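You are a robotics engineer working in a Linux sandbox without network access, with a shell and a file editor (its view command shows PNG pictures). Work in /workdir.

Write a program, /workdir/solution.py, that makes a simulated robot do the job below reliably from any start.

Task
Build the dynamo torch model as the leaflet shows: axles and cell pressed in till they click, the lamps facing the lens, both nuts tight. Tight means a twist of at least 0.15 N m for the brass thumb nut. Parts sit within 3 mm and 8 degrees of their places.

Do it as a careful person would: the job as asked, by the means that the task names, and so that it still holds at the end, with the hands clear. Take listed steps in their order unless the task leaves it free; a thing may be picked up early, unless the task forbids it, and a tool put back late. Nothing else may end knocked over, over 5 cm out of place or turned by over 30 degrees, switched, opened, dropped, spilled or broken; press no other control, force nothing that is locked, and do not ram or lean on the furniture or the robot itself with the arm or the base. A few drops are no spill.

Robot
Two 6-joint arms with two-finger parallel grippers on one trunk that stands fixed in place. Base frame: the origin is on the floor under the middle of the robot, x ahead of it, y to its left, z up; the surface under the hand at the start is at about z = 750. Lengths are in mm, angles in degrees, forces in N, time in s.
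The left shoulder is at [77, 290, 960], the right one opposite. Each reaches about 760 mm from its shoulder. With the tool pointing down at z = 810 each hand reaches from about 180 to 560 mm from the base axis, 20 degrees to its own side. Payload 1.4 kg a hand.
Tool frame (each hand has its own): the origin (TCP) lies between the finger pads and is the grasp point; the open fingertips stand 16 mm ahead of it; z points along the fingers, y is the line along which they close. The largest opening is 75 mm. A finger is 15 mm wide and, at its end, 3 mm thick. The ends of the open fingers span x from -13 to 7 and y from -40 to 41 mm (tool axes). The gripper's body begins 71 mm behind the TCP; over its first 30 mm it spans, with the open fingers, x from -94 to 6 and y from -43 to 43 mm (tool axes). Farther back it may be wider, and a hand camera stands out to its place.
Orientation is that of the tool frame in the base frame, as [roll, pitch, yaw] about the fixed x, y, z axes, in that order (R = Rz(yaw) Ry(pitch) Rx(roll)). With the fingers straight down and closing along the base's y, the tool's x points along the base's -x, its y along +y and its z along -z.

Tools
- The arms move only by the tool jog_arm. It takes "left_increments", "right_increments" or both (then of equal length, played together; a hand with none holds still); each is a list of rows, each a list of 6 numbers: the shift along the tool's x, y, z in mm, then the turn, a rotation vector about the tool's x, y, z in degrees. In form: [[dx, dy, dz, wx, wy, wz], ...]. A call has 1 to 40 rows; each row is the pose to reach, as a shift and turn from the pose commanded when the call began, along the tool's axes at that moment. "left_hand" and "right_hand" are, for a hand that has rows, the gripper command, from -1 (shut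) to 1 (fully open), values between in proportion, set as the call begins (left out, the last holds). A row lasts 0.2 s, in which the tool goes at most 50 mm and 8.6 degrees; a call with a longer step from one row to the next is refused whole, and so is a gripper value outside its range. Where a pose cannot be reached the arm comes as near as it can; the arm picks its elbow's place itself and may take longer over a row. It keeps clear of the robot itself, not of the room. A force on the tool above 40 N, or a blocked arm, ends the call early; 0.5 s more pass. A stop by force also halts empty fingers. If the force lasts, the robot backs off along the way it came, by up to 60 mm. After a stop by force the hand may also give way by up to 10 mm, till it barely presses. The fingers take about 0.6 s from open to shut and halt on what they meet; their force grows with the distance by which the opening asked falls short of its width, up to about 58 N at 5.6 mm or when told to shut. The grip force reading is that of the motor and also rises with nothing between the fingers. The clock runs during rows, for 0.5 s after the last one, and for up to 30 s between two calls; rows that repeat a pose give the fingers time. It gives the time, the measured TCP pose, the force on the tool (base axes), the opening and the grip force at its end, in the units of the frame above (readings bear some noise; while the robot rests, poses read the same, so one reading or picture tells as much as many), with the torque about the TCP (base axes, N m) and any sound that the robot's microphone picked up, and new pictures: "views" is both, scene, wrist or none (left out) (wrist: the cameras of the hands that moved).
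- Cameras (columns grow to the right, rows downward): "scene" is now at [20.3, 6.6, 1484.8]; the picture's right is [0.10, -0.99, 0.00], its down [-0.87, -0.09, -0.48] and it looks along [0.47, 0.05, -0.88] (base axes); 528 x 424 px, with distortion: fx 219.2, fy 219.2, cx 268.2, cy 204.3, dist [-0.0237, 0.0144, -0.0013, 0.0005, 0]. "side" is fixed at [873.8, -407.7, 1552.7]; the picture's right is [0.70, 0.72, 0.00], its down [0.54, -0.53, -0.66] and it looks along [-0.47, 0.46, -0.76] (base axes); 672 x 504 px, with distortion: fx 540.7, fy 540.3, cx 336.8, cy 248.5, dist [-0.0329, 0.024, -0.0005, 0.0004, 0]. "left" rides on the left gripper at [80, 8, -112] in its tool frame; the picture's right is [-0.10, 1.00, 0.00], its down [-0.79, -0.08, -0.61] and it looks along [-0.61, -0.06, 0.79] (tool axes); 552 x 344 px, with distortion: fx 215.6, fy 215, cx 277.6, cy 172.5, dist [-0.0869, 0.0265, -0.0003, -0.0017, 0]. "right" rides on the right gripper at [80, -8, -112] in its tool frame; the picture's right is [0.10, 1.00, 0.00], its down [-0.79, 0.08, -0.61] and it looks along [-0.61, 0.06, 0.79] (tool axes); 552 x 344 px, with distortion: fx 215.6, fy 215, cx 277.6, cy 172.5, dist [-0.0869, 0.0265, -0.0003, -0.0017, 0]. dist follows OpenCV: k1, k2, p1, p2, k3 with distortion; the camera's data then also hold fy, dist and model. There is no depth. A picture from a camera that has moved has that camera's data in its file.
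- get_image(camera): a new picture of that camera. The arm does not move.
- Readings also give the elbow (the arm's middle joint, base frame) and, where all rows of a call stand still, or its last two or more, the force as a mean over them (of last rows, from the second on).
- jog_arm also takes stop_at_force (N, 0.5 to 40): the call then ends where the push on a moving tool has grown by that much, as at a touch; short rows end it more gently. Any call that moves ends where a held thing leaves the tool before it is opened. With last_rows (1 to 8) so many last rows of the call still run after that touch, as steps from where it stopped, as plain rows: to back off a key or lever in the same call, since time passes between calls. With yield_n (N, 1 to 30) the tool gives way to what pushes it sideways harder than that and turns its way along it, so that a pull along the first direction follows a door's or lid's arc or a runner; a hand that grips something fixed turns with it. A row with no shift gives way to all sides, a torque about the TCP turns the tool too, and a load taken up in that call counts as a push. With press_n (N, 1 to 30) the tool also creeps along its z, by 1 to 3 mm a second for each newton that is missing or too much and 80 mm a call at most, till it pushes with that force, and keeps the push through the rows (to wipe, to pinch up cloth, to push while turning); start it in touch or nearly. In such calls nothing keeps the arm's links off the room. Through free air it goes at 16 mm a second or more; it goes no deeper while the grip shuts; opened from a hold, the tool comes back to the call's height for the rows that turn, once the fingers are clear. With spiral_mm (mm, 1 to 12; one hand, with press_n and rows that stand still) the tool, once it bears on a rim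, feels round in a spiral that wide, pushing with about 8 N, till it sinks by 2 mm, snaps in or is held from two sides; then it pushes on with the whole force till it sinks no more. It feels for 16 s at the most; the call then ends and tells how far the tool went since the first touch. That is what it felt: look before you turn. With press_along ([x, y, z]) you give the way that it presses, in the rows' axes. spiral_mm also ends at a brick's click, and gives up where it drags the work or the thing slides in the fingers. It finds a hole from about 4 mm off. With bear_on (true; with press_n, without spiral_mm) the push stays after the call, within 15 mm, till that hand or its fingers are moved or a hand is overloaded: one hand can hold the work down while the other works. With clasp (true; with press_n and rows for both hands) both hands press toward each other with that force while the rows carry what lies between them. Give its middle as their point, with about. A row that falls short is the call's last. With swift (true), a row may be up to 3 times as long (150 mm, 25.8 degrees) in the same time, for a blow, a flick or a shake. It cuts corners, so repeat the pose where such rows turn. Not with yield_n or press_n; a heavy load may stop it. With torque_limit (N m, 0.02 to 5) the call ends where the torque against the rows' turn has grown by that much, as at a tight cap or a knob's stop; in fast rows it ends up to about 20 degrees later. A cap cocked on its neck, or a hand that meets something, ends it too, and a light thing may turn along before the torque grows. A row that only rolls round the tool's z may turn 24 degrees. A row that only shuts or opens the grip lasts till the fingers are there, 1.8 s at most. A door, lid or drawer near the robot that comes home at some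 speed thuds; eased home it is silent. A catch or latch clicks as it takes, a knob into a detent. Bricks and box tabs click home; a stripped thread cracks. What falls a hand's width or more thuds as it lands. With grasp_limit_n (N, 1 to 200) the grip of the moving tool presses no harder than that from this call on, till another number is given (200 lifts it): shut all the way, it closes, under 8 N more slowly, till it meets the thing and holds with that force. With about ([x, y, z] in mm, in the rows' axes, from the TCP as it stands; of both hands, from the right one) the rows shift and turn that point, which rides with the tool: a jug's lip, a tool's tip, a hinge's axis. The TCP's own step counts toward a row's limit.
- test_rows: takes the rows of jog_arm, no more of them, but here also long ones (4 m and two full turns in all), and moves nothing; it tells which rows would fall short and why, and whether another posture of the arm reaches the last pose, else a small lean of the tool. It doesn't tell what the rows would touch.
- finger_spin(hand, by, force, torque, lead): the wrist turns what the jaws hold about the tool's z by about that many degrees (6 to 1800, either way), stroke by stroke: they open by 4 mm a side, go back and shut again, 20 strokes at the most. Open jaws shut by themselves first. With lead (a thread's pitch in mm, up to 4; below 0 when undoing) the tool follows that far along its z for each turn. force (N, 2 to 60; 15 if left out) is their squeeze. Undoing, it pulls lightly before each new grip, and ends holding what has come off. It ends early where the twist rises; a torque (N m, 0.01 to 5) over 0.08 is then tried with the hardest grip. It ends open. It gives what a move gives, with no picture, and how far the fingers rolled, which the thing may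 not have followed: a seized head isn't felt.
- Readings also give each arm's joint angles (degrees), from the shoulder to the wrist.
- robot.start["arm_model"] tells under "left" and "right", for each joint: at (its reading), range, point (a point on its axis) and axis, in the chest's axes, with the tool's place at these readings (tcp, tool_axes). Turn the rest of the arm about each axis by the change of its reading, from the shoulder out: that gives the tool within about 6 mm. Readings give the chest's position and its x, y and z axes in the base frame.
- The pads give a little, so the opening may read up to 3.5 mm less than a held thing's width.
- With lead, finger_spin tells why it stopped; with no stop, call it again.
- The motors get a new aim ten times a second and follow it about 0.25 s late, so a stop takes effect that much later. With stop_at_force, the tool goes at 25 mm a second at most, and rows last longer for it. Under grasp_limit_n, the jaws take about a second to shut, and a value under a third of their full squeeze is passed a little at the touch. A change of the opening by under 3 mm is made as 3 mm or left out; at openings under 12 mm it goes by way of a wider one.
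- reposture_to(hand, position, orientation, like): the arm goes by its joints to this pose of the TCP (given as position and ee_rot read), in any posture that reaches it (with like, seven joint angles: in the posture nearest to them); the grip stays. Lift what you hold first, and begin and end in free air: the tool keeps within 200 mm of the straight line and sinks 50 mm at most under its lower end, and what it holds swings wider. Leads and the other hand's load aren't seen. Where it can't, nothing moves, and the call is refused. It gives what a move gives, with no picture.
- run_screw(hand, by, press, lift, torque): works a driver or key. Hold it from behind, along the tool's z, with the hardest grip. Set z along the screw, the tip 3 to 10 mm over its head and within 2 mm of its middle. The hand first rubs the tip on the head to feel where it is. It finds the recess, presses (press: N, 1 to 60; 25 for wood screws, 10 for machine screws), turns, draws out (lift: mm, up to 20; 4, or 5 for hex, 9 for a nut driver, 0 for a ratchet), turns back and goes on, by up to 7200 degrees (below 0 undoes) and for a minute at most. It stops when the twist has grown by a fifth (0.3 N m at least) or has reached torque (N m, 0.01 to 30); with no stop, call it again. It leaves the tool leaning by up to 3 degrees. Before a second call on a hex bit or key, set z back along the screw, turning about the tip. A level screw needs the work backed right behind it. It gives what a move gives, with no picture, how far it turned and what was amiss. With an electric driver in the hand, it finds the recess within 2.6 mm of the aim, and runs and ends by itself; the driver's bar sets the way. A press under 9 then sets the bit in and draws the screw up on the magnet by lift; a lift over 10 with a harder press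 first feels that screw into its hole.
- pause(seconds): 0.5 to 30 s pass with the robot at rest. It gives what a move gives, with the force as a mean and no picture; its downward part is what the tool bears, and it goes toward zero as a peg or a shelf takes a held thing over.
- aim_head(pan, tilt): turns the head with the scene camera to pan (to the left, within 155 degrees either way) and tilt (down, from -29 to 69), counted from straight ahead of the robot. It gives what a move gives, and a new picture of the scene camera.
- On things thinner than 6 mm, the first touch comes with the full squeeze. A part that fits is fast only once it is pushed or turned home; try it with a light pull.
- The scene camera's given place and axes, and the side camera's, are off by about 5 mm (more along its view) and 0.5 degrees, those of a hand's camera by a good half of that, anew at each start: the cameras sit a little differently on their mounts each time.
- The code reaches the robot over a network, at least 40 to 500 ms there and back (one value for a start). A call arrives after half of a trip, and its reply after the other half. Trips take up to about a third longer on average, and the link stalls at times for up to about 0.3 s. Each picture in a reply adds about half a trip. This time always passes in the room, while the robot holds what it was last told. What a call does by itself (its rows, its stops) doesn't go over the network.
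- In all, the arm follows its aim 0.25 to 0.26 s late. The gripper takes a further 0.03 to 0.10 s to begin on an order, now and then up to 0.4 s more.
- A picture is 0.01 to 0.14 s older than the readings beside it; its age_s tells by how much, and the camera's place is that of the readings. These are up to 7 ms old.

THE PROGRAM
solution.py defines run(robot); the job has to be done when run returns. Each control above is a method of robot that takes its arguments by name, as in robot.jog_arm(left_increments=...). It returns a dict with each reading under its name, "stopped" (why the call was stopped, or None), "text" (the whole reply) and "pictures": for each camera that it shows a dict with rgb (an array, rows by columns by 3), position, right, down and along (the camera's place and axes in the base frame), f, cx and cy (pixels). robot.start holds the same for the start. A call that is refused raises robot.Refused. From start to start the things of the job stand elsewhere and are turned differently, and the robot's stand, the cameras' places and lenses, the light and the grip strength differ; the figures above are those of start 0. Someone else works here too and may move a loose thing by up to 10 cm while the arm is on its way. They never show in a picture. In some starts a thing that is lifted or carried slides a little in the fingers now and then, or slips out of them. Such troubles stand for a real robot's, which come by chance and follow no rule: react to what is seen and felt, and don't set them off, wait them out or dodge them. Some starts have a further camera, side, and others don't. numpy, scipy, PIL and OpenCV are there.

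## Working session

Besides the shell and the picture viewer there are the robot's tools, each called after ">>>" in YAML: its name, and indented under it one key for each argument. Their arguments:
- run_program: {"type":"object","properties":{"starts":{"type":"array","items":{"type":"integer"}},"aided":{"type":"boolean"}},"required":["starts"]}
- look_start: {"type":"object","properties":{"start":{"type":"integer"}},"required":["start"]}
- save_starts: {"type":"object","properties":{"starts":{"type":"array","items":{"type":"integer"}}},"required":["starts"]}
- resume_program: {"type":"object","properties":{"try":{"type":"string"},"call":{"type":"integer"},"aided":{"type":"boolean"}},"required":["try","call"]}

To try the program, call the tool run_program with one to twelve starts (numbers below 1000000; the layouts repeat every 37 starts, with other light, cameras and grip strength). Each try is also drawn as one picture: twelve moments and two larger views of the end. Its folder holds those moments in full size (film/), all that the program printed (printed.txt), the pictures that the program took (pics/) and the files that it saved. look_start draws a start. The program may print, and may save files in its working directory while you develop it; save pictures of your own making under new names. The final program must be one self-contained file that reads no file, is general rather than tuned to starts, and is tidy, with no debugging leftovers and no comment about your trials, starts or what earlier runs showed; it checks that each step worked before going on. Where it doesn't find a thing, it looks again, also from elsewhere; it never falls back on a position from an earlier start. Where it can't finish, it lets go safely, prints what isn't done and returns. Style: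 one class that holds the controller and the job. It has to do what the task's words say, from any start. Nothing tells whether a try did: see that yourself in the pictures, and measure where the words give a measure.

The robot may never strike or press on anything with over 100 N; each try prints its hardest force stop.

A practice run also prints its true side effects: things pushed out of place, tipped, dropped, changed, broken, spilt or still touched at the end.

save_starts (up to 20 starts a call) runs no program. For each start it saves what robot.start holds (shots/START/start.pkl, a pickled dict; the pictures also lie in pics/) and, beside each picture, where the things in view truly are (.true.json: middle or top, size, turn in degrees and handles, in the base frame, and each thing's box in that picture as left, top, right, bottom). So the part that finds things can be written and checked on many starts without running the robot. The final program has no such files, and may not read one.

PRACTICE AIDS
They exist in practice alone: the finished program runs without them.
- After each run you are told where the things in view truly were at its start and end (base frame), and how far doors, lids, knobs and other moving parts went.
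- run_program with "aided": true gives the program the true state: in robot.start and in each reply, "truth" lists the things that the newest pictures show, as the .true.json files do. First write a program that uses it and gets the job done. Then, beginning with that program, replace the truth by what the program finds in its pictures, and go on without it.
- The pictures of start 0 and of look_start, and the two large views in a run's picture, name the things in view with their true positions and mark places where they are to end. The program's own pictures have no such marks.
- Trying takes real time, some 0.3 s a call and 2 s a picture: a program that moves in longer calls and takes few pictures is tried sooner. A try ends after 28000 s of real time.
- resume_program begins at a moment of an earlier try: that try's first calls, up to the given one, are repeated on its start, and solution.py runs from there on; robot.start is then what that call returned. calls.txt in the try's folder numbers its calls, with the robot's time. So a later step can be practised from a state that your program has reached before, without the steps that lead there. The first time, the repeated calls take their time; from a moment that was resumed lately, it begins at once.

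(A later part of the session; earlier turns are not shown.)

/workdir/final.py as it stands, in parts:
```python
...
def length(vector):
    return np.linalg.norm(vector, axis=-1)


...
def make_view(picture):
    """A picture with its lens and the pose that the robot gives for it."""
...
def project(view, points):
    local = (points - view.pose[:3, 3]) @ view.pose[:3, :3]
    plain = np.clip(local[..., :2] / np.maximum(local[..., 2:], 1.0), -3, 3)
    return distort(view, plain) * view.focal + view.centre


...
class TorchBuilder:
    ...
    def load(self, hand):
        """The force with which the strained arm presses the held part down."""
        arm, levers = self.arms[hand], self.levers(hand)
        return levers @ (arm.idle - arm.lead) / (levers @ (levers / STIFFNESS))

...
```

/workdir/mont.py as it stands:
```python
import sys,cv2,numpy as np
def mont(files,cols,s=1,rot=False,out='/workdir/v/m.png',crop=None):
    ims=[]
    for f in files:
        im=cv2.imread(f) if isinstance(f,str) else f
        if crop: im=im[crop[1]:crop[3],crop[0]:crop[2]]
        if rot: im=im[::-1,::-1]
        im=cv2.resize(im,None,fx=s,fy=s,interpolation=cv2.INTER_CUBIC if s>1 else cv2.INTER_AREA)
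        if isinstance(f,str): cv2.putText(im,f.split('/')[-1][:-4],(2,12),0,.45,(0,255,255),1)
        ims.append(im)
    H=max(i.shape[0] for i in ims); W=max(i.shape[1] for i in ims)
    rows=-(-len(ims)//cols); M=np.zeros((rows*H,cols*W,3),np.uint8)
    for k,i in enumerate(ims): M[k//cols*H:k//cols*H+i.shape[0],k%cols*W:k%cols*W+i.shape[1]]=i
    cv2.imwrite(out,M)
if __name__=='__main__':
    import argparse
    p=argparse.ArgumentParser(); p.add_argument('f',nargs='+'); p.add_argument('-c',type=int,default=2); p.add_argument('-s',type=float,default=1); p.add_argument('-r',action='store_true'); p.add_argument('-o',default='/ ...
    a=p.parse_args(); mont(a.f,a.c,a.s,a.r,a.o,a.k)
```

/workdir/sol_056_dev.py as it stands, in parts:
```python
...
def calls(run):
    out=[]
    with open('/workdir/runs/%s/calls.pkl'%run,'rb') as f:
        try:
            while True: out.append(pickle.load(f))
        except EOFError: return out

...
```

>>> run_program:
  starts: [200,201,202,203,204,205,206,207,208,209,210,211]

```text
start 200: the program ran to its end; ended at 2940 s after 1950 calls; force stops 0; side effects: none; picture: runs/057_start200/film.png
truly, at the start (base frame, mm): torch model case middle [355.0, 95.0, 805.0], turned -90.0 degrees; toothed lever middle [237.0, 370.0, 765.0], turned 129.0 degrees; black pinion middle [367.0, 435.0, 772.0], turned -90.0 degrees; copper coil middle [198.0, 118.0, 766.0], turned -76.0 degrees; model flywheel middle [498.0, 286.0, 766.0], turned 17.0 degrees; short white pinion middle [394.0, 377.0, 767.0], turned -3.0 degrees; yellow gear middle [467.0, 415.0, 769.0], turned -90.0 degrees; red switch block middle [210.0, -141.0, 770.0], turned -146.0 degrees; lamp board middle [294.0, -127.0, 780.0],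 turned 27.0 degrees; model reflector middle [437.0, -242.0, 778.0], turned 58.0 degrees; model lens middle [337.0, -245.0, 780.0], turned -90.0 degrees; spacer sleeve middle [388.0, -141.0, 784.0], turned 68.0 degrees; spacer sleeve middle [445.0, -168.0, 784.0], turned 24.0 degrees; clear cover middle [492.0, 95.0, 776.0], turned -90.0 degrees; steel axle middle [487.0, -120.0, 787.0], turned -90.0 degrees; steel axle middle [487.0, -175.0, 787.0], turned -90.0 degrees
truly, at the end (base frame, mm): torch model case middle [355.0, 95.0, 805.0], turned -90.0 degrees; toothed lever middle [330.0, 132.0, 791.0], turned -90.0 degrees; black pinion middle [377.0, 164.0, 800.0], turned 24.0 degrees; copper coil middle [386.0, 113.0, 792.0], turned -151.0 degrees; model flywheel middle [387.0, 112.0, 803.0], turned -88.0 degrees; short white pinion middle [394.0, 377.0, 767.0], turned -3.0 degrees; yellow gear middle [331.0, 342.0, 769.0], turned -116.0 degrees; red switch block middle [210.0, -141.0, 770.0], turned -146.0 degrees; lamp board middle [294.0, -127.0, 780.0], turned 27.0 degrees; model reflector middle [437.0, -242.0, 778.0], turned 58.0 degrees; model lens middle [337.0, -245.0, 780.0], turned -90.0 degrees; spacer sleeve middle [388.0, -141.0, 784.0], turned 68.0 degrees; spacer sleeve middle [445.0, -168.0, 784.0], turned 24.0 degrees; clear cover middle [492.0, 95.0, 776.0], turned -90.0 degrees; steel axle middle [331.0, 80.0, 805.0], turned -75.0 degrees; steel axle middle [386.0, 113.0, 805.0], turned -16.0 degrees
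Setback: the coil is no longer where it was
Setback: the coil is no longer where it was
Setback: the yellow gear did not go in
Setback: the yellow gear slipped out of the fingers
Setback: the yellow gear did not go in
Setback: the yellow gear did not go in
Setback: the yellow gear did not go in
Setback: the yellow gear slipped out of the fingers
Setback: the yellow gear did not go in
Setback: the yellow gear did not go in
Setback: the yellow gear did not go in
Setback: the yellow gear did not go in
Setback: the yellow gear did not go in
Setback: the yellow gear did not go in
Setback: the yellow gear did not go in
Setback: the yellow gear did not go in
Not done: yellow gear, white pinion, switch, cell, lamp board, reflector, lens, sleeve, sleeve, cover, nut, nut

start 201: the program ran to its end; ended at 2263 s after 1434 calls; force stops 0; side effects: none; picture: runs/057_start201/film.png
truly, at the start (base frame, mm): torch model case middle [405.0, 195.0, 805.0], turned -90.0 degrees; toothed lever middle [316.0, 463.0, 765.0], turned -90.0 degrees; black pinion middle [213.0, 521.0, 761.0], turned 101.0 degrees; copper coil middle [423.0, 428.0, 766.0], turned -138.0 degrees; model flywheel middle [272.0, 253.0, 766.0], turned -42.0 degrees; short white pinion middle [581.0, 349.0, 767.0], turned -75.0 degrees; yellow gear middle [580.0, 497.0, 769.0], turned -149.0 degrees; red switch block middle [217.0, 80.0, 757.0], turned -93.0 degrees; lamp board middle [412.0, -38.0, 780.0], turned 107.0 degrees; model reflector middle [456.0, -167.0, 778.0], turned 139.0 degrees; model lens middle [387.0, -145.0, 780.0], turned -90.0 degrees; spacer sleeve middle [316.0, -18.0, 784.0], turned -81.0 degrees; spacer sleeve middle [309.0, -148.0, 784.0], turned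 105.0 degrees; clear cover middle [542.0, 195.0, 776.0], turned -90.0 degrees; steel axle middle [537.0, -20.0, 787.0], turned -90.0 degrees; steel axle middle [537.0, -75.0, 787.0], turned -90.0 degrees
truly, at the end (base frame, mm): torch model case middle [405.0, 195.0, 805.0], turned -90.0 degrees; toothed lever middle [381.0, 233.0, 791.0], turned -90.0 degrees; black pinion middle [421.0, 265.0, 798.0], turned 144.0 degrees; copper coil middle [436.0, 213.0, 792.0], turned 132.0 degrees; model flywheel middle [436.0, 212.0, 803.0], turned -27.0 degrees; short white pinion middle [436.0, 212.0, 816.0], turned -62.0 degrees; yellow gear middle [420.0, 264.0, 819.0], turned 3.0 degrees; red switch block middle [381.0, 136.0, 796.0], turned 90.0 degrees; lamp board middle [416.0, 106.0, 806.0], turned -91.0 degrees; model reflector middle [417.0, 83.0, 804.0], turned -90.0 degrees; model lens middle [417.0, 61.0, 806.0], turned -89.0 degrees; spacer sleeve middle [417.0, 323.0, 810.0], turned -37.0 degrees; spacer sleeve middle [417.0, 132.0, 810.0], turned 137.0 degrees; clear cover middle [417.0, 227.0, 836.0], turned -90.0 degrees; steel axle middle [421.0, 265.0, 805.0], turned -89.0 degrees; steel axle middle [436.0, 213.0, 805.0], turned 76.0 degrees
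Setback: the axle is no longer where it was
Setback: the lens is no longer where it was
Setback: the lens slipped out of the fingers
Setback: the nut is no longer where it was
The torch is built.

start 202: the program ran to its end; ended at 2734 s after 1552 calls; force stops 0; side effects: none; picture: runs/057_start202/film.png
truly, at the start (base frame, mm): torch model case middle [405.0, 95.0, 805.0], turned -90.0 degrees; toothed lever middle [293.0, 364.0, 765.0], turned 149.0 degrees; black pinion middle [437.0, 501.0, 761.0], turned 18.0 degrees; copper coil middle [433.0, 320.0, 766.0], turned -67.0 degrees; model flywheel middle [553.0, 270.0, 766.0], turned -168.0 degrees; short white pinion middle [420.0, 394.0, 767.0], turned -18.0 degrees; yellow gear middle [517.0, 415.0, 769.0], turned -90.0 degrees; red switch block middle [244.0, -16.0, 770.0], turned 66.0 degrees; lamp board middle [338.0, -105.0, 780.0], turned -88.0 degrees; model reflector middle [364.0, -318.0, 760.0], turned -127.0 degrees; model lens middle [387.0, -245.0, 780.0], turned -90.0 degrees; spacer sleeve middle [472.0, -120.0, 784.0], turned -90.0 degrees; spacer sleeve middle [381.0, -214.0, 784.0], turned 14.0 degrees; clear cover middle [542.0, 95.0, 776.0], turned -90.0 degrees; steel axle middle [537.0, -120.0, 787.0], turned -90.0 degrees; steel axle middle [537.0, -175.0, 787.0], turned -90.0 degrees
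truly, at the end (base frame, mm): torch model case middle [405.0, 94.0, 805.0], turned -90.0 degrees; toothed lever middle [381.0, 133.0, 791.0], turned -90.0 degrees; black pinion middle [422.0, 165.0, 798.0], turned 44.0 degrees; copper coil middle [436.0, 113.0, 792.0], turned -92.0 degrees; model flywheel middle [436.0, 113.0, 803.0], turned -63.0 degrees; short white pinion middle [436.0, 112.0, 816.0], turned -153.0 degrees; yellow gear middle [422.0, 164.0, 819.0], turned -179.0 degrees; red switch block middle [380.0, 36.0, 796.0], turned 90.0 degrees; lamp board middle [416.0, 6.0, 806.0], turned -90.0 degrees; model reflector middle [417.0, -17.0, 804.0], turned -90.0 degrees; model lens middle [416.0, -40.0, 806.0], turned -90.0 degrees; spacer sleeve middle [417.0, 222.0, 810.0], turned 158.0 degrees; spacer sleeve middle [417.0, 32.0, 810.0], turned 38.0 degrees; clear cover middle [417.0, 127.0, 836.0], turned 90.0 degrees; steel axle middle [381.0, 82.0, 805.0], turned 139.0 degrees; steel axle middle [422.0, 164.0, 805.0], turned -106.0 degrees
Setback: the black pinion is no longer where it was
Setback: the lever did not go in
Setback: the sleeve is no longer where it was
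Setback: the nut is no longer where it was
The torch is built.

start 203: the program ran to its end; ended at 2148 s after 1195 calls; force stops 0; side effects: none; picture: runs/057_start203/film.png
truly, at the start (base frame, mm): torch model case middle [405.0, 95.0, 805.0], turned -90.0 degrees; toothed lever middle [275.0, 408.0, 765.0], turned -98.0 degrees; black pinion middle [428.0, 504.0, 761.0], turned -6.0 degrees; copper coil middle [256.0, 178.0, 766.0], turned 4.0 degrees; model flywheel middle [514.0, 323.0, 766.0], turned -67.0 degrees; short white pinion middle [557.0, 257.0, 767.0], turned -13.0 degrees; yellow gear middle [517.0, 415.0, 769.0], turned -90.0 degrees; red switch block middle [268.0, -100.0, 770.0], turned -152.0 degrees; lamp board middle [325.0, -145.0, 780.0], turned -17.0 degrees; model reflector middle [247.0, -284.0, 778.0], turned -89.0 degrees; model lens middle [387.0, -245.0, 780.0], turned -90.0 degrees; spacer sleeve middle [471.0, -101.0, 784.0], turned 32.0 degrees; spacer sleeve middle [253.0, -184.0, 784.0], turned -106.0 degrees; clear cover middle [542.0, 95.0, 776.0], turned -90.0 degrees; steel axle middle [537.0, -120.0, 787.0], turned -90.0 degrees; steel axle middle [537.0, -175.0, 787.0], turned -90.0 degrees
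truly, at the end (base frame, mm): torch model case middle [401.0, 94.0, 805.0], turned -92.0 degrees; toothed lever middle [377.0, 132.0, 791.0], turned -91.0 degrees; black pinion middle [420.0, 163.0, 798.0], turned 19.0 degrees; copper coil middle [433.0, 111.0, 792.0], turned 107.0 degrees; model flywheel middle [433.0, 111.0, 803.0], turned -73.0 degrees; short white pinion middle [433.0, 111.0, 816.0], turned 0.0 degrees; yellow gear middle [420.0, 163.0, 819.0], turned -122.0 degrees; red switch block middle [376.0, 36.0, 796.0], turned -92.0 degrees; lamp board middle [411.0, 5.0, 806.0], turned -91.0 degrees; model reflector middle [410.0, -18.0, 804.0], turned -92.0 degrees; model lens middle [409.0, -40.0, 806.0], turned -92.0 degrees; spacer sleeve middle [412.0, 32.0, 810.0], turned -103.0 degrees; spacer sleeve middle [416.0, 221.0, 810.0], turned -66.0 degrees; clear cover middle [413.0, 126.0, 836.0], turned 88.0 degrees; steel axle middle [433.0, 111.0, 805.0], turned 164.0 degrees; steel axle middle [377.0, 79.0, 805.0], turned -63.0 degrees
Setback: the flywheel is no longer where it was
Setback: the cell did not go in
Setback: the cover is no longer where it was
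The torch is built.

start 204: the program ran to its end; ended at 2271 s after 1292 calls; force stops 0; side effects: none; picture: runs/057_start204/film.png
truly, at the start (base frame, mm): torch model case middle [405.0, 45.0, 805.0], turned -90.0 degrees; toothed lever middle [295.0, 290.0, 765.0], turned 40.0 degrees; black pinion middle [413.0, 422.0, 772.0], turned 95.0 degrees; copper coil middle [450.0, 244.0, 766.0], turned -91.0 degrees; model flywheel middle [544.0, 212.0, 766.0], turned -59.0 degrees; short white pinion middle [417.0, 325.0, 767.0], turned -90.0 degrees; yellow gear middle [517.0, 365.0, 769.0], turned -90.0 degrees; red switch block middle [305.0, -139.0, 770.0], turned -113.0 degrees; lamp board middle [387.0, -169.0, 780.0], turned -90.0 degrees; model reflector middle [251.0, -367.0, 760.0], turned -109.0 degrees; model lens middle [387.0, -295.0, 780.0], turned -90.0 degrees; spacer sleeve middle [501.0, -165.0, 784.0], turned 109.0 degrees; spacer sleeve middle [456.0, -348.0, 774.0], turned 59.0 degrees; clear cover middle [542.0, 45.0, 776.0], turned -90.0 degrees; steel axle middle [537.0, -170.0, 787.0], turned -90.0 degrees; steel axle middle [537.0, -225.0, 787.0], turned -90.0 degrees
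truly, at the end (base frame, mm): torch model case middle [404.0, 45.0, 805.0], turned -90.0 degrees; toothed lever middle [380.0, 82.0, 791.0], turned -91.0 degrees; black pinion middle [421.0, 114.0, 798.0], turned 85.0 degrees; copper coil middle [435.0, 63.0, 792.0], turned 150.0 degrees; model flywheel middle [435.0, 63.0, 803.0], turned -119.0 degrees; short white pinion middle [436.0, 63.0, 816.0], turned 106.0 degrees; yellow gear middle [421.0, 114.0, 819.0], turned -85.0 degrees; red switch block middle [380.0, -13.0, 796.0], turned 90.0 degrees; lamp board middle [416.0, -43.0, 806.0], turned -90.0 degrees; model reflector middle [416.0, -66.0, 804.0], turned -91.0 degrees; model lens middle [416.0, -89.0, 806.0], turned -90.0 degrees; spacer sleeve middle [416.0, -17.0, 810.0], turned -25.0 degrees; spacer sleeve middle [416.0, 173.0, 810.0], turned 40.0 degrees; clear cover middle [416.0, 77.0, 836.0], turned 90.0 degrees; steel axle middle [380.0, 30.0, 805.0], turned 150.0 degrees; steel axle middle [436.0, 63.0, 805.0], turned 150.0 degrees
The torch is built.

start 205: the program ran to its end; ended at 1819 s after 1049 calls; force stops 0; side effects: none; picture: runs/057_start205/film.png
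truly, at the start (base frame, mm): torch model case middle [455.0, 145.0, 805.0], turned -90.0 degrees; toothed lever middle [370.0, 427.0, 765.0], turned -99.0 degrees; black pinion middle [592.0, 546.0, 761.0], turned -4.0 degrees; copper coil middle [304.0, 238.0, 766.0], turned 95.0 degrees; model flywheel middle [581.0, 323.0, 766.0], turned -76.0 degrees; short white pinion middle [508.0, 446.0, 767.0], turned -102.0 degrees; yellow gear middle [592.0, 428.0, 769.0], turned -103.0 degrees; red switch block middle [303.0, -56.0, 770.0], turned 162.0 degrees; lamp board middle [368.0, -88.0, 780.0], turned 57.0 degrees; model reflector middle [531.0, -269.0, 760.0], turned 91.0 degrees; model lens middle [437.0, -195.0, 780.0], turned -90.0 degrees; spacer sleeve middle [428.0, -47.0, 784.0], turned 79.0 degrees; spacer sleeve middle [491.0, -136.0, 784.0], turned -167.0 degrees; clear cover middle [592.0, 145.0, 776.0], turned -90.0 degrees; steel axle middle [587.0, -70.0, 787.0], turned -90.0 degrees; steel axle middle [587.0, -125.0, 787.0], turned -90.0 degrees
truly, at the end (base frame, mm): torch model case middle [455.0, 145.0, 805.0], turned -90.0 degrees; toothed lever middle [431.0, 183.0, 791.0], turned -90.0 degrees; black pinion middle [472.0, 215.0, 798.0], turned 99.0 degrees; copper coil middle [487.0, 164.0, 792.0], turned 20.0 degrees; model flywheel middle [487.0, 164.0, 803.0], turned 22.0 degrees; short white pinion middle [487.0, 164.0, 816.0], turned -113.0 degrees; yellow gear middle [471.0, 215.0, 819.0], turned -118.0 degrees; red switch block middle [431.0, 87.0, 796.0], turned -90.0 degrees; lamp board middle [468.0, 57.0, 806.0], turned -90.0 degrees; model reflector middle [531.0, -269.0, 760.0], turned 91.0 degrees; model lens middle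 [437.0, -195.0, 780.0], turned -90.0 degrees; spacer sleeve middle [428.0, -47.0, 784.0], turned 79.0 degrees; spacer sleeve middle [491.0, -136.0, 784.0], turned -167.0 degrees; clear cover middle [592.0, 145.0, 776.0], turned -90.0 degrees; steel axle middle [487.0, 163.0, 805.0], turned -123.0 degrees; steel axle middle [431.0, 130.0, 805.0], turned -60.0 degrees
Setback: the lever was not caught
Setback: the flywheel is no longer where it was
Setback: the yellow gear is no longer where it was
Setback: no way to move the reflector
Setback: no way to move the reflector
Setback: no way to move the reflector
Setback: the reflector was not caught
Setback: no way to move the reflector
Setback: no way to move the reflector
Setback: no way to move the reflector
Setback: no way to move the reflector
Setback: no way to move the reflector
Setback: no way to move the reflector
Setback: the reflector was not caught
Setback: the reflector was not caught
Setback: the reflector was not caught
Setback: no way to move the reflector
Not done: reflector, lens, sleeve, sleeve, cover, nut, nut

start 206: the program ran to its end; ended at 2296 s after 1362 calls; force stops 0; side effects: none; picture: runs/057_start206/film.png
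truly, at the start (base frame, mm): torch model case middle [300.0, 122.0, 805.0], turned -93.0 degrees; toothed lever middle [324.0, 364.0, 765.0], turned -177.0 degrees; black pinion middle [355.0, 549.0, 761.0], turned 8.0 degrees; copper coil middle [444.0, 377.0, 766.0], turned -173.0 degrees; model flywheel middle [561.0, 373.0, 766.0], turned -45.0 degrees; short white pinion middle [564.0, 297.0, 767.0], turned -131.0 degrees; yellow gear middle [517.0, 465.0, 769.0], turned -90.0 degrees; red switch block middle [259.0, -88.0, 770.0], turned 118.0 degrees; lamp board middle [450.0, -41.0, 780.0], turned -173.0 degrees; model reflector middle [379.0, -228.0, 778.0], turned 110.0 degrees; model lens middle [387.0, -195.0, 780.0], turned -90.0 degrees; spacer sleeve middle [439.0, -105.0, 784.0], turned -105.0 degrees; spacer sleeve middle [234.0, -169.0, 774.0], turned 26.0 degrees; clear cover middle [542.0, 145.0, 776.0], turned -90.0 degrees; steel axle middle [537.0, -70.0, 787.0], turned -90.0 degrees; steel axle middle [537.0, -125.0, 787.0], turned -90.0 degrees
truly, at the end (base frame, mm): torch model case middle [300.0, 121.0, 805.0], turned -93.0 degrees; toothed lever middle [278.0, 160.0, 791.0], turned -94.0 degrees; black pinion middle [321.0, 189.0, 798.0], turned -92.0 degrees; copper coil middle [332.0, 137.0, 792.0], turned 169.0 degrees; model flywheel middle [332.0, 137.0, 803.0], turned 176.0 degrees; short white pinion middle [332.0, 137.0, 816.0], turned -103.0 degrees; yellow gear middle [321.0, 189.0, 819.0], turned -4.0 degrees; red switch block middle [273.0, 64.0, 796.0], turned 87.0 degrees; lamp board middle [307.0, 32.0, 806.0], turned -93.0 degrees; model reflector middle [306.0, 9.0, 804.0], turned -93.0 degrees; model lens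 middle [305.0, -13.0, 806.0], turned -93.0 degrees; spacer sleeve middle [309.0, 59.0, 810.0], turned -63.0 degrees; spacer sleeve middle [320.0, 248.0, 810.0], turned 82.0 degrees; clear cover middle [314.0, 154.0, 836.0], turned 87.0 degrees; steel axle middle [275.0, 108.0, 805.0], turned 112.0 degrees; steel axle middle [333.0, 137.0, 805.0], turned -48.0 degrees
Setback: the lever did not go in
Setback: the lens is no longer where it was
Setback: the cover is no longer where it was
Setback: the nut is no longer where it was
The torch is built.

start 207: the program ran to its end; ended at 2035 s after 1319 calls; force stops 0; side effects: none; picture: runs/057_start207/film.png
truly, at the start (base frame, mm): torch model case middle [455.0, 45.0, 805.0], turned -90.0 degrees; toothed lever middle [366.0, 313.0, 765.0], turned -90.0 degrees; black pinion middle [364.0, 407.0, 772.0], turned 146.0 degrees; copper coil middle [297.0, 132.0, 766.0], turned 21.0 degrees; model flywheel middle [458.0, 255.0, 766.0], turned -8.0 degrees; short white pinion middle [586.0, 203.0, 767.0], turned 109.0 degrees; yellow gear middle [616.0, 346.0, 769.0], turned -123.0 degrees; red switch block middle [542.0, -139.0, 770.0], turned 141.0 degrees; lamp board middle [487.0, -143.0, 780.0], turned 77.0 degrees; model reflector middle [381.0, -245.0, 778.0], turned -70.0 degrees; model lens middle [437.0, -295.0, 780.0], turned -90.0 degrees; spacer sleeve middle [488.0, -211.0, 784.0], turned 78.0 degrees; spacer sleeve middle [505.0, -262.0, 784.0], turned 72.0 degrees; clear cover middle [592.0, 45.0, 776.0], turned -90.0 degrees; steel axle middle [587.0, -170.0, 787.0], turned -90.0 degrees; steel axle middle [587.0, -225.0, 787.0], turned -90.0 degrees
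truly, at the end (base frame, mm): torch model case middle [455.0, 45.0, 805.0], turned -90.0 degrees; toothed lever middle [431.0, 84.0, 791.0], turned -91.0 degrees; black pinion middle [472.0, 115.0, 798.0], turned -64.0 degrees; copper coil middle [487.0, 63.0, 792.0], turned -69.0 degrees; model flywheel middle [487.0, 64.0, 803.0], turned 126.0 degrees; short white pinion middle [487.0, 64.0, 816.0], turned 62.0 degrees; yellow gear middle [473.0, 116.0, 819.0], turned -5.0 degrees; red switch block middle [432.0, -13.0, 796.0], turned 90.0 degrees; lamp board middle [467.0, -43.0, 806.0], turned -90.0 degrees; model reflector middle [467.0, -66.0, 804.0], turned -90.0 degrees; model lens middle [467.0, -88.0, 806.0], turned -90.0 degrees; spacer sleeve middle [467.0, -17.0, 810.0], turned 109.0 degrees; spacer sleeve middle [467.0, 173.0, 810.0], turned 179.0 degrees; clear cover middle [468.0, 78.0, 836.0], turned -90.0 degrees; steel axle middle [431.0, 33.0, 806.0], turned 165.0 degrees; steel axle middle [487.0, 63.0, 805.0], turned -60.0 degrees
Setback: the left arm fell short
Setback: the left arm fell short
Setback: the left arm fell short
Setback: the left arm fell short
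Setback: the left arm fell short
Setback: the left arm fell short
Setback: the left arm fell short
Setback: the left arm fell short
Setback: the left arm fell short
Setback: the left arm fell short
The torch is built.

start 208: the program ran to its end; ended at 2220 s after 1241 calls; force stops 0; side effects: none; picture: runs/057_start208/film.png
truly, at the start (base frame, mm): torch model case middle [455.0, 145.0, 805.0], turned -90.0 degrees; toothed lever middle [366.0, 413.0, 765.0], turned -90.0 degrees; black pinion middle [357.0, 548.0, 761.0], turned 174.0 degrees; copper coil middle [473.0, 429.0, 766.0], turned -90.0 degrees; model flywheel middle [554.0, 359.0, 766.0], turned -163.0 degrees; short white pinion middle [318.0, 249.0, 767.0], turned 178.0 degrees; yellow gear middle [567.0, 465.0, 769.0], turned -90.0 degrees; red switch block middle [567.0, -18.0, 770.0], turned -148.0 degrees; lamp board middle [499.0, -77.0, 780.0], turned 174.0 degrees; model reflector middle [483.0, -250.0, 774.0], turned -11.0 degrees; model lens middle [437.0, -195.0, 780.0], turned -90.0 degrees; spacer sleeve middle [544.0, -75.0, 784.0], turned 163.0 degrees; spacer sleeve middle [495.0, -126.0, 784.0], turned 127.0 degrees; clear cover middle [592.0, 145.0, 776.0], turned -90.0 degrees; steel axle middle [587.0, -70.0, 787.0], turned -90.0 degrees; steel axle middle [587.0, -125.0, 787.0], turned -90.0 degrees
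truly, at the end (base frame, mm): torch model case middle [455.0, 145.0, 805.0], turned -90.0 degrees; toothed lever middle [431.0, 183.0, 791.0], turned -91.0 degrees; black pinion middle [472.0, 215.0, 798.0], turned -86.0 degrees; copper coil middle [486.0, 163.0, 792.0], turned -60.0 degrees; model flywheel middle [486.0, 163.0, 803.0], turned 152.0 degrees; short white pinion middle [486.0, 163.0, 816.0], turned 14.0 degrees; yellow gear middle [472.0, 215.0, 819.0], turned 16.0 degrees; red switch block middle [430.0, 88.0, 796.0], turned -90.0 degrees; lamp board middle [466.0, 56.0, 806.0], turned -90.0 degrees; model reflector middle [467.0, 33.0, 804.0], turned -91.0 degrees; model lens middle [467.0, 12.0, 806.0], turned -90.0 degrees; spacer sleeve middle [467.0, 84.0, 810.0], turned 58.0 degrees; spacer sleeve middle [467.0, 273.0, 810.0], turned -127.0 degrees; clear cover middle [467.0, 178.0, 836.0], turned -91.0 degrees; steel axle middle [472.0, 215.0, 805.0], turned -89.0 degrees; steel axle middle [486.0, 163.0, 805.0], turned -90.0 degrees
Setback: the axle is no longer where it was
Setback: the axle is no longer where it was
Setback: the cell is no longer where it was
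Setback: the cell has slid in the fingers
The torch is built.

start 209: the program ran to its end; ended at 1462 s after 983 calls; force stops 0; side effects: none; picture: runs/057_start209/film.png
truly, at the start (base frame, mm): torch model case middle [405.0, 95.0, 805.0], turned -90.0 degrees; toothed lever middle [316.0, 363.0, 765.0], turned -90.0 degrees; black pinion middle [347.0, 469.0, 772.0], turned 21.0 degrees; copper coil middle [245.0, 188.0, 766.0], turned -21.0 degrees; model flywheel middle [560.0, 245.0, 766.0], turned 154.0 degrees; short white pinion middle [469.0, 336.0, 767.0], turned 165.0 degrees; yellow gear middle [517.0, 415.0, 769.0], turned -90.0 degrees; red switch block middle [217.0, -36.0, 757.0], turned -89.0 degrees; lamp board middle [387.0, -119.0, 780.0], turned -90.0 degrees; model reflector middle [448.0, -273.0, 778.0], turned 169.0 degrees; model lens middle [387.0, -245.0, 780.0], turned -90.0 degrees; spacer sleeve middle [444.0, -111.0, 784.0], turned 159.0 degrees; spacer sleeve middle [536.0, -295.0, 774.0], turned -53.0 degrees; clear cover middle [542.0, 95.0, 776.0], turned -90.0 degrees; steel axle middle [537.0, -120.0, 787.0], turned -90.0 degrees; steel axle middle [537.0, -175.0, 787.0], turned -90.0 degrees
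truly, at the end (base frame, mm): torch model case middle [405.0, 95.0, 805.0], turned -90.0 degrees; toothed lever middle [380.0, 133.0, 791.0], turned -90.0 degrees; black pinion middle [422.0, 165.0, 798.0], turned -64.0 degrees; copper coil middle [437.0, 113.0, 792.0], turned 53.0 degrees; model flywheel middle [437.0, 113.0, 803.0], turned 48.0 degrees; short white pinion middle [436.0, 113.0, 816.0], turned 44.0 degrees; yellow gear middle [421.0, 164.0, 819.0], turned 104.0 degrees; red switch block middle [381.0, 37.0, 796.0], turned 90.0 degrees; lamp board middle [416.0, 7.0, 806.0], turned -89.0 degrees; model reflector middle [416.0, -17.0, 804.0], turned -90.0 degrees; model lens middle [417.0, -39.0, 806.0], turned -90.0 degrees; spacer sleeve middle [444.0, -111.0, 784.0], turned 159.0 degrees; spacer sleeve middle [536.0, -295.0, 774.0], turned -53.0 degrees; clear cover middle [542.0, 95.0, 776.0], turned -90.0 degrees; steel axle middle [381.0, 80.0, 805.0], turned 151.0 degrees; steel axle middle [422.0, 165.0, 805.0], turned -106.0 degrees
Setback: the switch did not get to its seat
Setback: no way to move the sleeve
Setback: no way to move the sleeve
Setback: no way to move the sleeve
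Setback: no way to move the sleeve
Setback: no way to move the sleeve
Setback: no way to move the sleeve
Setback: no way to move the sleeve
Setback: no way to move the sleeve
Setback: no way to move the sleeve
Setback: no way to move the sleeve
Setback: no way to move the sleeve
Setback: no way to move the sleeve
Setback: no way to move the sleeve
Setback: no way to move the sleeve
Not done: sleeve, sleeve, cover, nut, nut

start 210: the program ran to its end; ended at 2246 s after 1275 calls; force stops 0; side effects: none; picture: runs/057_start210/film.png
truly, at the start (base frame, mm): torch model case middle [352.0, 146.0, 805.0], turned -90.0 degrees; toothed lever middle [251.0, 395.0, 765.0], turned 44.0 degrees; black pinion middle [286.0, 541.0, 761.0], turned 171.0 degrees; copper coil middle [377.0, 350.0, 766.0], turned -31.0 degrees; model flywheel middle [226.0, 168.0, 766.0], turned -90.0 degrees; short white pinion middle [541.0, 431.0, 757.0], turned -150.0 degrees; yellow gear middle [462.0, 467.0, 769.0], turned -90.0 degrees; red switch block middle [208.0, -23.0, 770.0], turned -49.0 degrees; lamp board middle [267.0, -78.0, 780.0], turned -39.0 degrees; model reflector middle [252.0, -269.0, 760.0], turned -12.0 degrees; model lens middle [337.0, -194.0, 780.0], turned -90.0 degrees; spacer sleeve middle [397.0, -52.0, 784.0], turned 25.0 degrees; spacer sleeve middle [479.0, -242.0, 774.0], turned 139.0 degrees; clear cover middle [489.0, 148.0, 776.0], turned -90.0 degrees; steel axle middle [486.0, -67.0, 787.0], turned -90.0 degrees; steel axle middle [486.0, -122.0, 787.0], turned -90.0 degrees
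truly, at the end (base frame, mm): torch model case middle [352.0, 146.0, 805.0], turned -90.0 degrees; toothed lever middle [328.0, 184.0, 791.0], turned -90.0 degrees; black pinion middle [368.0, 216.0, 798.0], turned -173.0 degrees; copper coil middle [384.0, 164.0, 792.0], turned -61.0 degrees; model flywheel middle [384.0, 164.0, 803.0], turned -165.0 degrees; short white pinion middle [383.0, 164.0, 816.0], turned 128.0 degrees; yellow gear middle [368.0, 216.0, 819.0], turned -115.0 degrees; red switch block middle [329.0, 88.0, 796.0], turned -89.0 degrees; lamp board middle [364.0, 57.0, 806.0], turned -90.0 degrees; model reflector middle [364.0, 34.0, 804.0], turned -90.0 degrees; model lens middle [364.0, 13.0, 806.0], turned -89.0 degrees; spacer sleeve middle [364.0, 274.0, 810.0], turned -126.0 degrees; spacer sleeve middle [365.0, 84.0, 810.0], turned -163.0 degrees; clear cover middle [364.0, 178.0, 836.0], turned -90.0 degrees; steel axle middle [368.0, 216.0, 805.0], turned 60.0 degrees; steel axle middle [328.0, 131.0, 805.0], turned 150.0 degrees
Setback: the lamp board is no longer where it was
Setback: the nut is no longer where it was
The torch is built.

start 211: the program ran to its end; ended at 2107 s after 1116 calls; force stops 0; side effects: none; picture: runs/057_start211/film.png
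truly, at the start (base frame, mm): torch model case middle [355.0, 95.0, 805.0], turned -90.0 degrees; toothed lever middle [239.0, 387.0, 765.0], turned 72.0 degrees; black pinion middle [384.0, 460.0, 772.0], turned -117.0 degrees; copper coil middle [355.0, 355.0, 766.0], turned -23.0 degrees; model flywheel middle [219.0, 106.0, 766.0], turned 24.0 degrees; short white pinion middle [485.0, 255.0, 767.0], turned -153.0 degrees; yellow gear middle [476.0, 369.0, 769.0], turned 48.0 degrees; red switch block middle [225.0, -41.0, 770.0], turned -49.0 degrees; lamp board middle [294.0, -106.0, 780.0], turned -64.0 degrees; model reflector middle [198.0, -317.0, 760.0], turned 166.0 degrees; model lens middle [337.0, -245.0, 780.0], turned -90.0 degrees; spacer sleeve middle [449.0, -92.0, 784.0], turned -68.0 degrees; spacer sleeve middle [498.0, -272.0, 784.0], turned -148.0 degrees; clear cover middle [492.0, 95.0, 776.0], turned -90.0 degrees; steel axle middle [487.0, -120.0, 787.0], turned -90.0 degrees; steel axle middle [487.0, -175.0, 787.0], turned -90.0 degrees
truly, at the end (base frame, mm): torch model case middle [355.0, 95.0, 805.0], turned -90.0 degrees; toothed lever middle [331.0, 133.0, 791.0], turned -91.0 degrees; black pinion middle [373.0, 165.0, 798.0], turned -170.0 degrees; copper coil middle [387.0, 113.0, 792.0], turned 6.0 degrees; model flywheel middle [386.0, 114.0, 803.0], turned 8.0 degrees; short white pinion middle [387.0, 114.0, 816.0], turned 159.0 degrees; yellow gear middle [373.0, 165.0, 819.0], turned -71.0 degrees; red switch block middle [331.0, 37.0, 796.0], turned -90.0 degrees; lamp board middle [366.0, 7.0, 806.0], turned -90.0 degrees; model reflector middle [366.0, -17.0, 804.0], turned -90.0 degrees; model lens middle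 [367.0, -38.0, 806.0], turned -90.0 degrees; spacer sleeve middle [367.0, 223.0, 810.0], turned -174.0 degrees; spacer sleeve middle [367.0, 33.0, 810.0], turned 78.0 degrees; clear cover middle [367.0, 127.0, 836.0], turned -90.0 degrees; steel axle middle [331.0, 81.0, 805.0], turned 135.0 degrees; steel axle middle [387.0, 113.0, 805.0], turned -63.0 degrees
Setback: the axle is no longer where it was
The torch is built.
```

```bash
cd /workdir; ls runs/057_start200; head -5 runs/057_start200/calls.txt | cut -c1-300; ls runs/057_start200/pics | wc -l; ls runs/057_start200/pics | tail -3; cat replay.py | head -40
```

```text
calls.txt
film
film.png
pics
printed.txt
solution.py
1 3.7 s jog_arm
2 7.3 s jog_arm
3 8.7 s aim_head
4 13.3 s jog_arm
5 13.6 s get_image
648
990_left.png
992_left.json
992_left.png
import os; os.environ['OPENBLAS_NUM_THREADS']='1'
exec(open('/workdir/devjob.py').read())
import json
from mont import mont
def LOG(*a): builtins.print(*a,flush=True)
def state_before(run,n,cls=None):
    A=sorted(glob.glob(f'/workdir/runs/{run}/st/s*.pkl')); f=([A[0]]+[f for f in A if int(f[-8:-4])<=n])[-1]
    b=load(cls or B,f); b.robot=Record(n=n); return b
def view_at(b,run,n,opening=None):
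    calls=[int(l.split()[0]) for l in open(f'/workdir/runs/{run}/calls.txt') if 'get_image' in l]
    F=sorted([f for f in glob.glob(f'/workdir/runs/{run}/pics/*.json') if f.endswith(('left.json','right.json')) and not os.path.basename(f).startswith('000')],key=lambda f:int(os.path.basename(f).split('_')[0]))
    f=F[calls.index(n)]; hand=f.split('_')[-1][:-5]; d=json.load(open(f)); d['rgb']=cv2.imread(f[:-5]+'.png')[...,::-1]
    read=make_view(d).pose@inverse(b.arms[hand].mount)
    b.reply={**b.reply,hand+'_position':read[:3,3],hand+'_ee_rot':Rotation.from_matrix(read[:3,:3]).as_euler('xyz',degrees=True)}
    if opening is not None: b.reply[hand+'_gripper_width']=opening
    b.robot.get_image=lambda camera:{'pictures':{hand:d}}
    return hand,b.look(hand)
```

View /workdir/runs/057_start200/film.png

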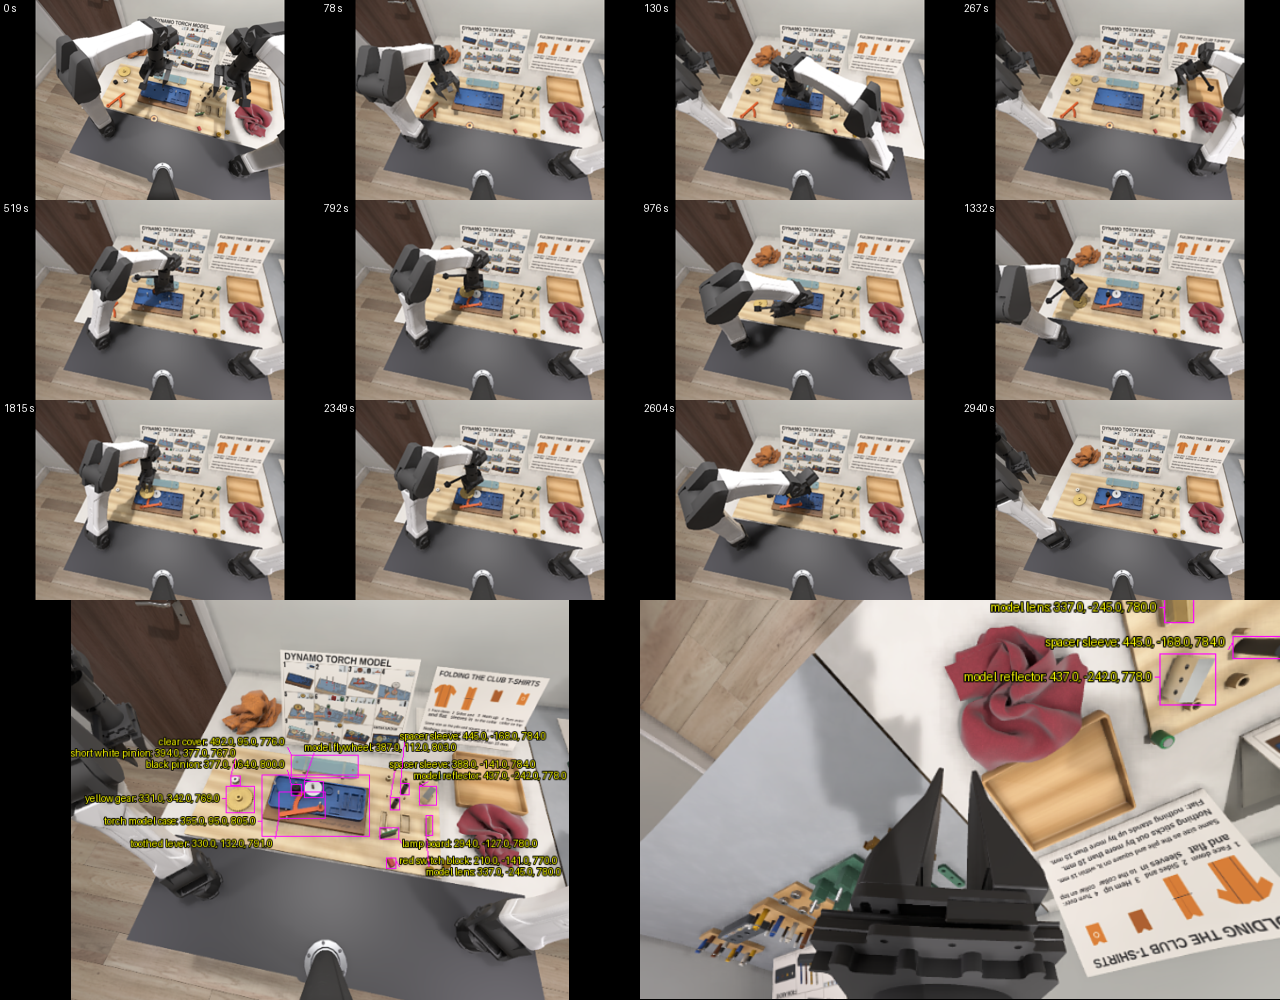

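```bash
cd /workdir && cat > t134.py <<'EOF'
"""t134.py RUN a b x y z r : crops of wrist pictures (calls a..b) around a base point, by the given camera pose"""
import sys,glob,os,json,cv2,numpy as np
from final import make_view,project,length
run,a,b=sys.argv[1],int(sys.argv[2]),int(sys.argv[3]); p=np.array([float(x) for x in sys.argv[4:7]]); r=float(sys.argv[7])
L=[l.split() for l in open(f'runs/{run}/calls.txt')]
gets=[(int(l[0]),l[1]) for l in L if 'get_image' in l]
F=sorted([f for f in glob.glob(f'runs/{run}/pics/*.json') if f.endswith(('left.json','right.json')) and not os.path.basename(f).startswith('000')],key=lambda f:int(os.path.basename(f).split('_')[0]))
out=[]
for (n,t),f in zip(gets,F):
    if a<=n<=b:
        d=json.load(open(f)); d['rgb']=cv2.imread(f[:-5]+'.png'); v=make_view(d); u=project(v,p); dist=length(v.pose[:3,3]-p)
        if dist>330 or not(0<u[0]<552 and 0<u[1]<344): continue
        rr=r*215/dist; s=100/rr; M=np.array([[s,0,100-s*u[0]],[0,s,100-s*u[1]]])
        im=cv2.warpAffine(v.rgb,M,(200,200),flags=cv2.INTER_CUBIC); cv2.putText(im,f'{n} {t}s',(2,12),0,.45,(0,0,255)); out.append(im)
out=out[::1+len(out)//43]
while len(out)%7: out.append(np.zeros((200,200,3),np.uint8))
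cv2.imwrite('v/m.png',np.vstack([np.hstack(out[i:i+7]) for i in range(0,len(out),7)]))
EOF
python t134.py 057_start200 160 900 372 165 815 60
```

```text
(no output)
```

View /workdir/v/m.png

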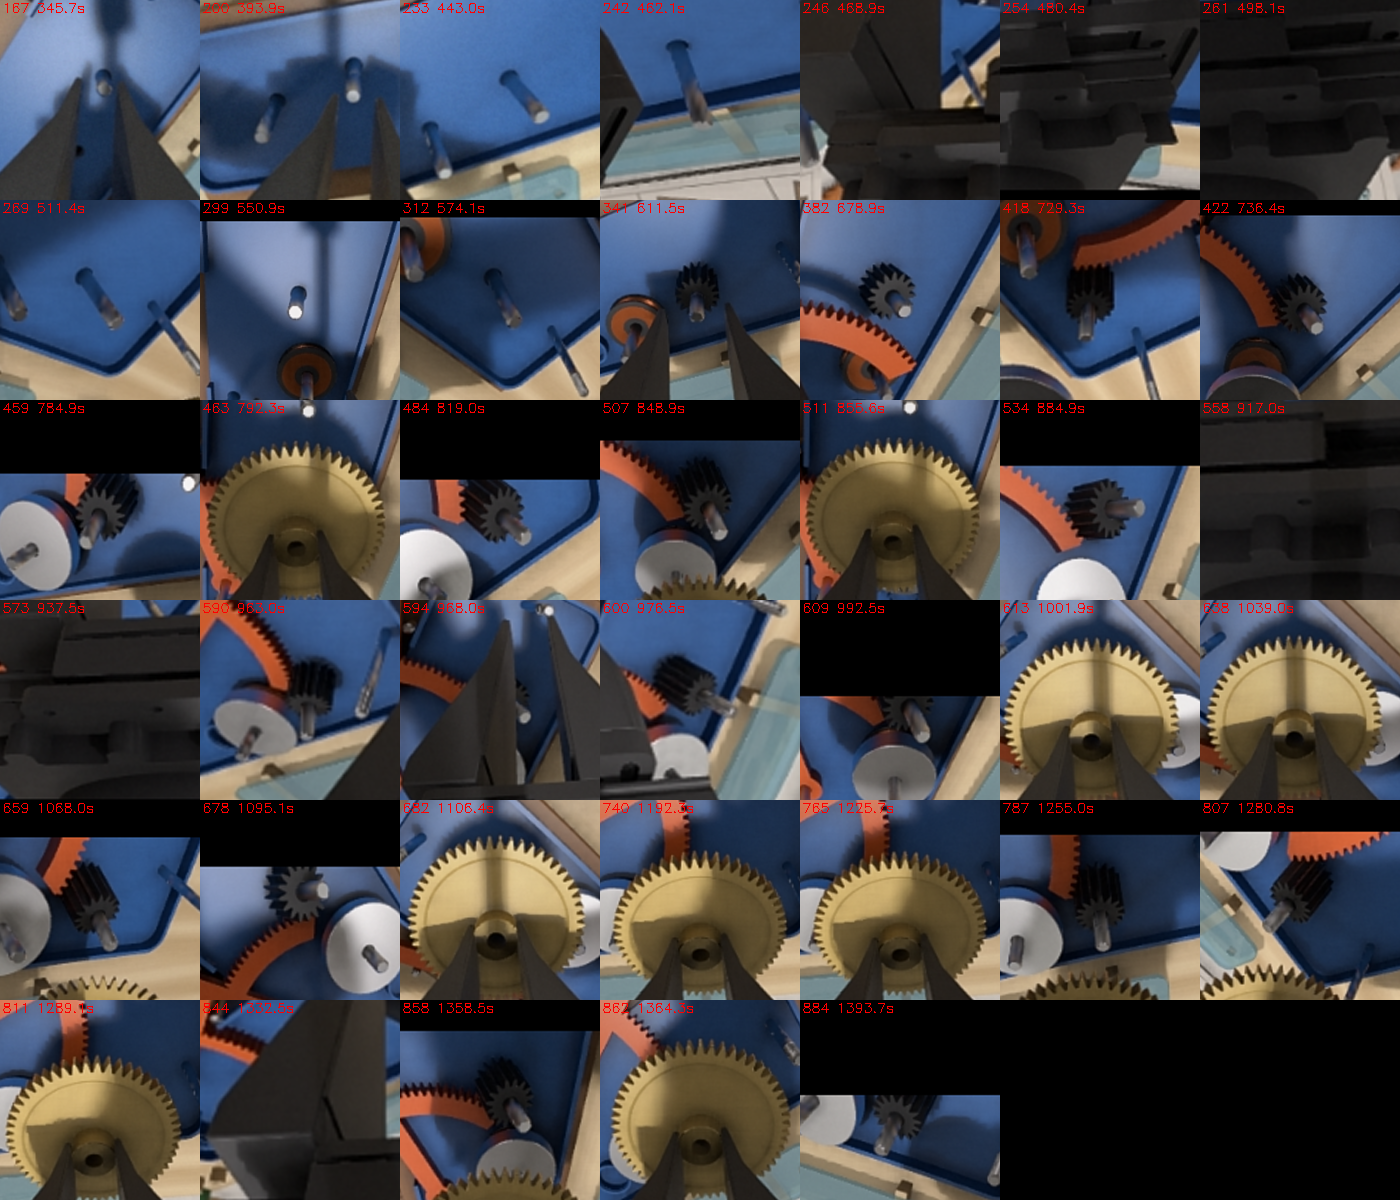

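```bash
cd /workdir && cat > t135.py <<'EOF'
"""t135.py RUN a b scale: whole wrist pictures of calls a..b"""
import sys,glob,os,json,cv2,numpy as np
run,a,b=sys.argv[1],int(sys.argv[2]),int(sys.argv[3]); s=float(sys.argv[4]); most=int(sys.argv[5]) if len(sys.argv)>5 else 12
L=[l.split() for l in open(f'runs/{run}/calls.txt')]
gets=[(int(l[0]),l[1]) for l in L if 'get_image' in l]
F=sorted([f for f in glob.glob(f'runs/{run}/pics/*.json') if f.endswith(('left.json','right.json')) and not os.path.basename(f).startswith('000')],key=lambda f:int(os.path.basename(f).split('_')[0]))
out=[]
for (n,t),f in zip(gets,F):
    if a<=n<=b:
        d=json.load(open(f)); im=cv2.resize(cv2.imread(f[:-5]+'.png'),None,fx=s,fy=s,interpolation=cv2.INTER_AREA)
        cv2.putText(im,f'{n} {t}s {f.split("_")[-1][:1]} {np.round(d["position"])}',(2,12),0,.45,(0,0,255)); out.append(im)
out=out[::1+(len(out)-1)//most]; c=int(1400/out[0].shape[1])
while len(out)%c: out.append(0*out[0])
cv2.imwrite('v/m.png',np.vstack([np.hstack(out[i:i+c]) for i in range(0,len(out),c)]))
EOF
python t135.py 057_start209 790 850 0.62 16; grep -c . runs/057_start209/calls.txt; awk '$1>780 && $4=="get_image"{printf "%s ",$1}' runs/057_start209/calls.txt
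```

```text
983
784 786 791 793 795 797 799 801 806 808 810 812 814 816 821 823 825 827 829 831 836 838 840 842 844 846 851 853 855 857 859 861 866 868 870 872 874 876 881 883 885 887 889 891 896 898 900 902 904 906 911 913 915 917 919 921 926 928 930 932 934 936 941 943 945 947 949 951 956 958 960 962 964 966 971 973 975 977 979 981 
```

View /workdir/v/m.png

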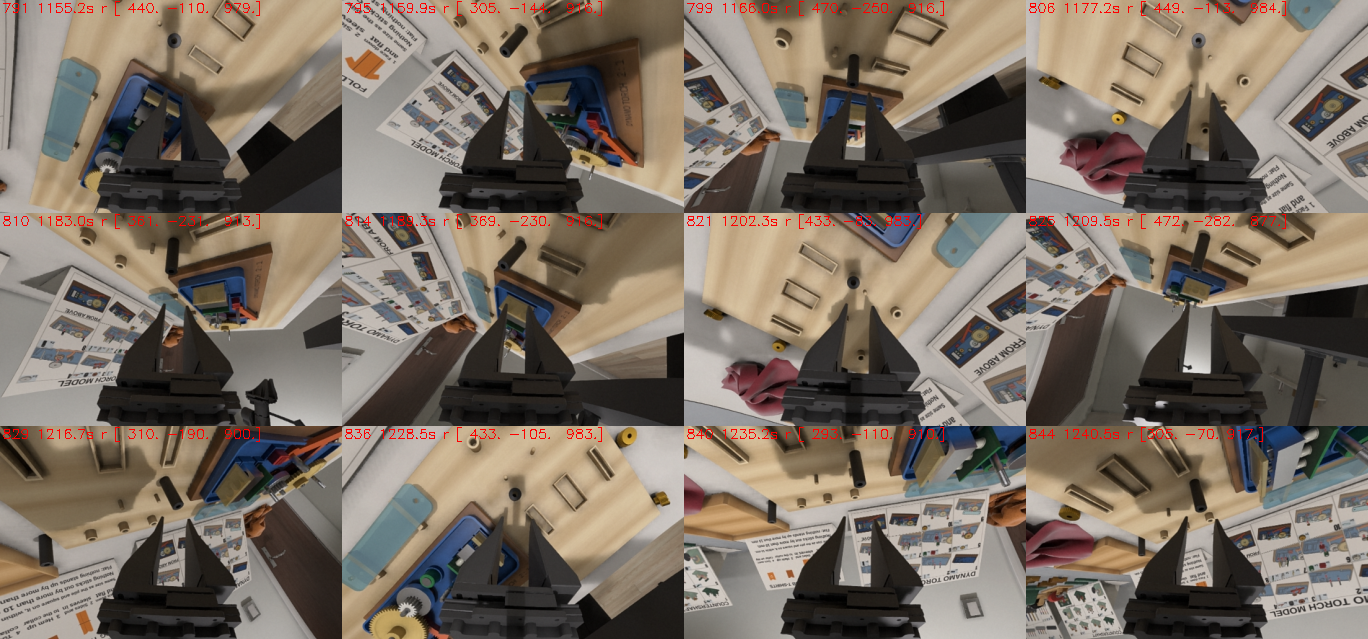

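```bash
cd /workdir && awk '$1>760 && $4=="get_image"{printf "%s ",$1}' runs/057_start205/calls.txt; python t134.py 057_start205 60 1049 531 -269 760 55
```

```text
774 776 778 780 783 794 813 815 820 822 824 829 831 833 838 840 842 845 862 864 866 871 873 875 880 882 884 889 891 893 895 897 899 904 906 908 913 915 917 919 921 923 928 930 932 934 936 938 939 941 943 945 947 949 951 953 956 968 970 972 975 986 988 990 993 1006 1008 1010 1012 1014 1016 1017 1019 1021 1023 1025 1027 1030 1032 1034 1037 1039 1041 1043 1045 1047 
```

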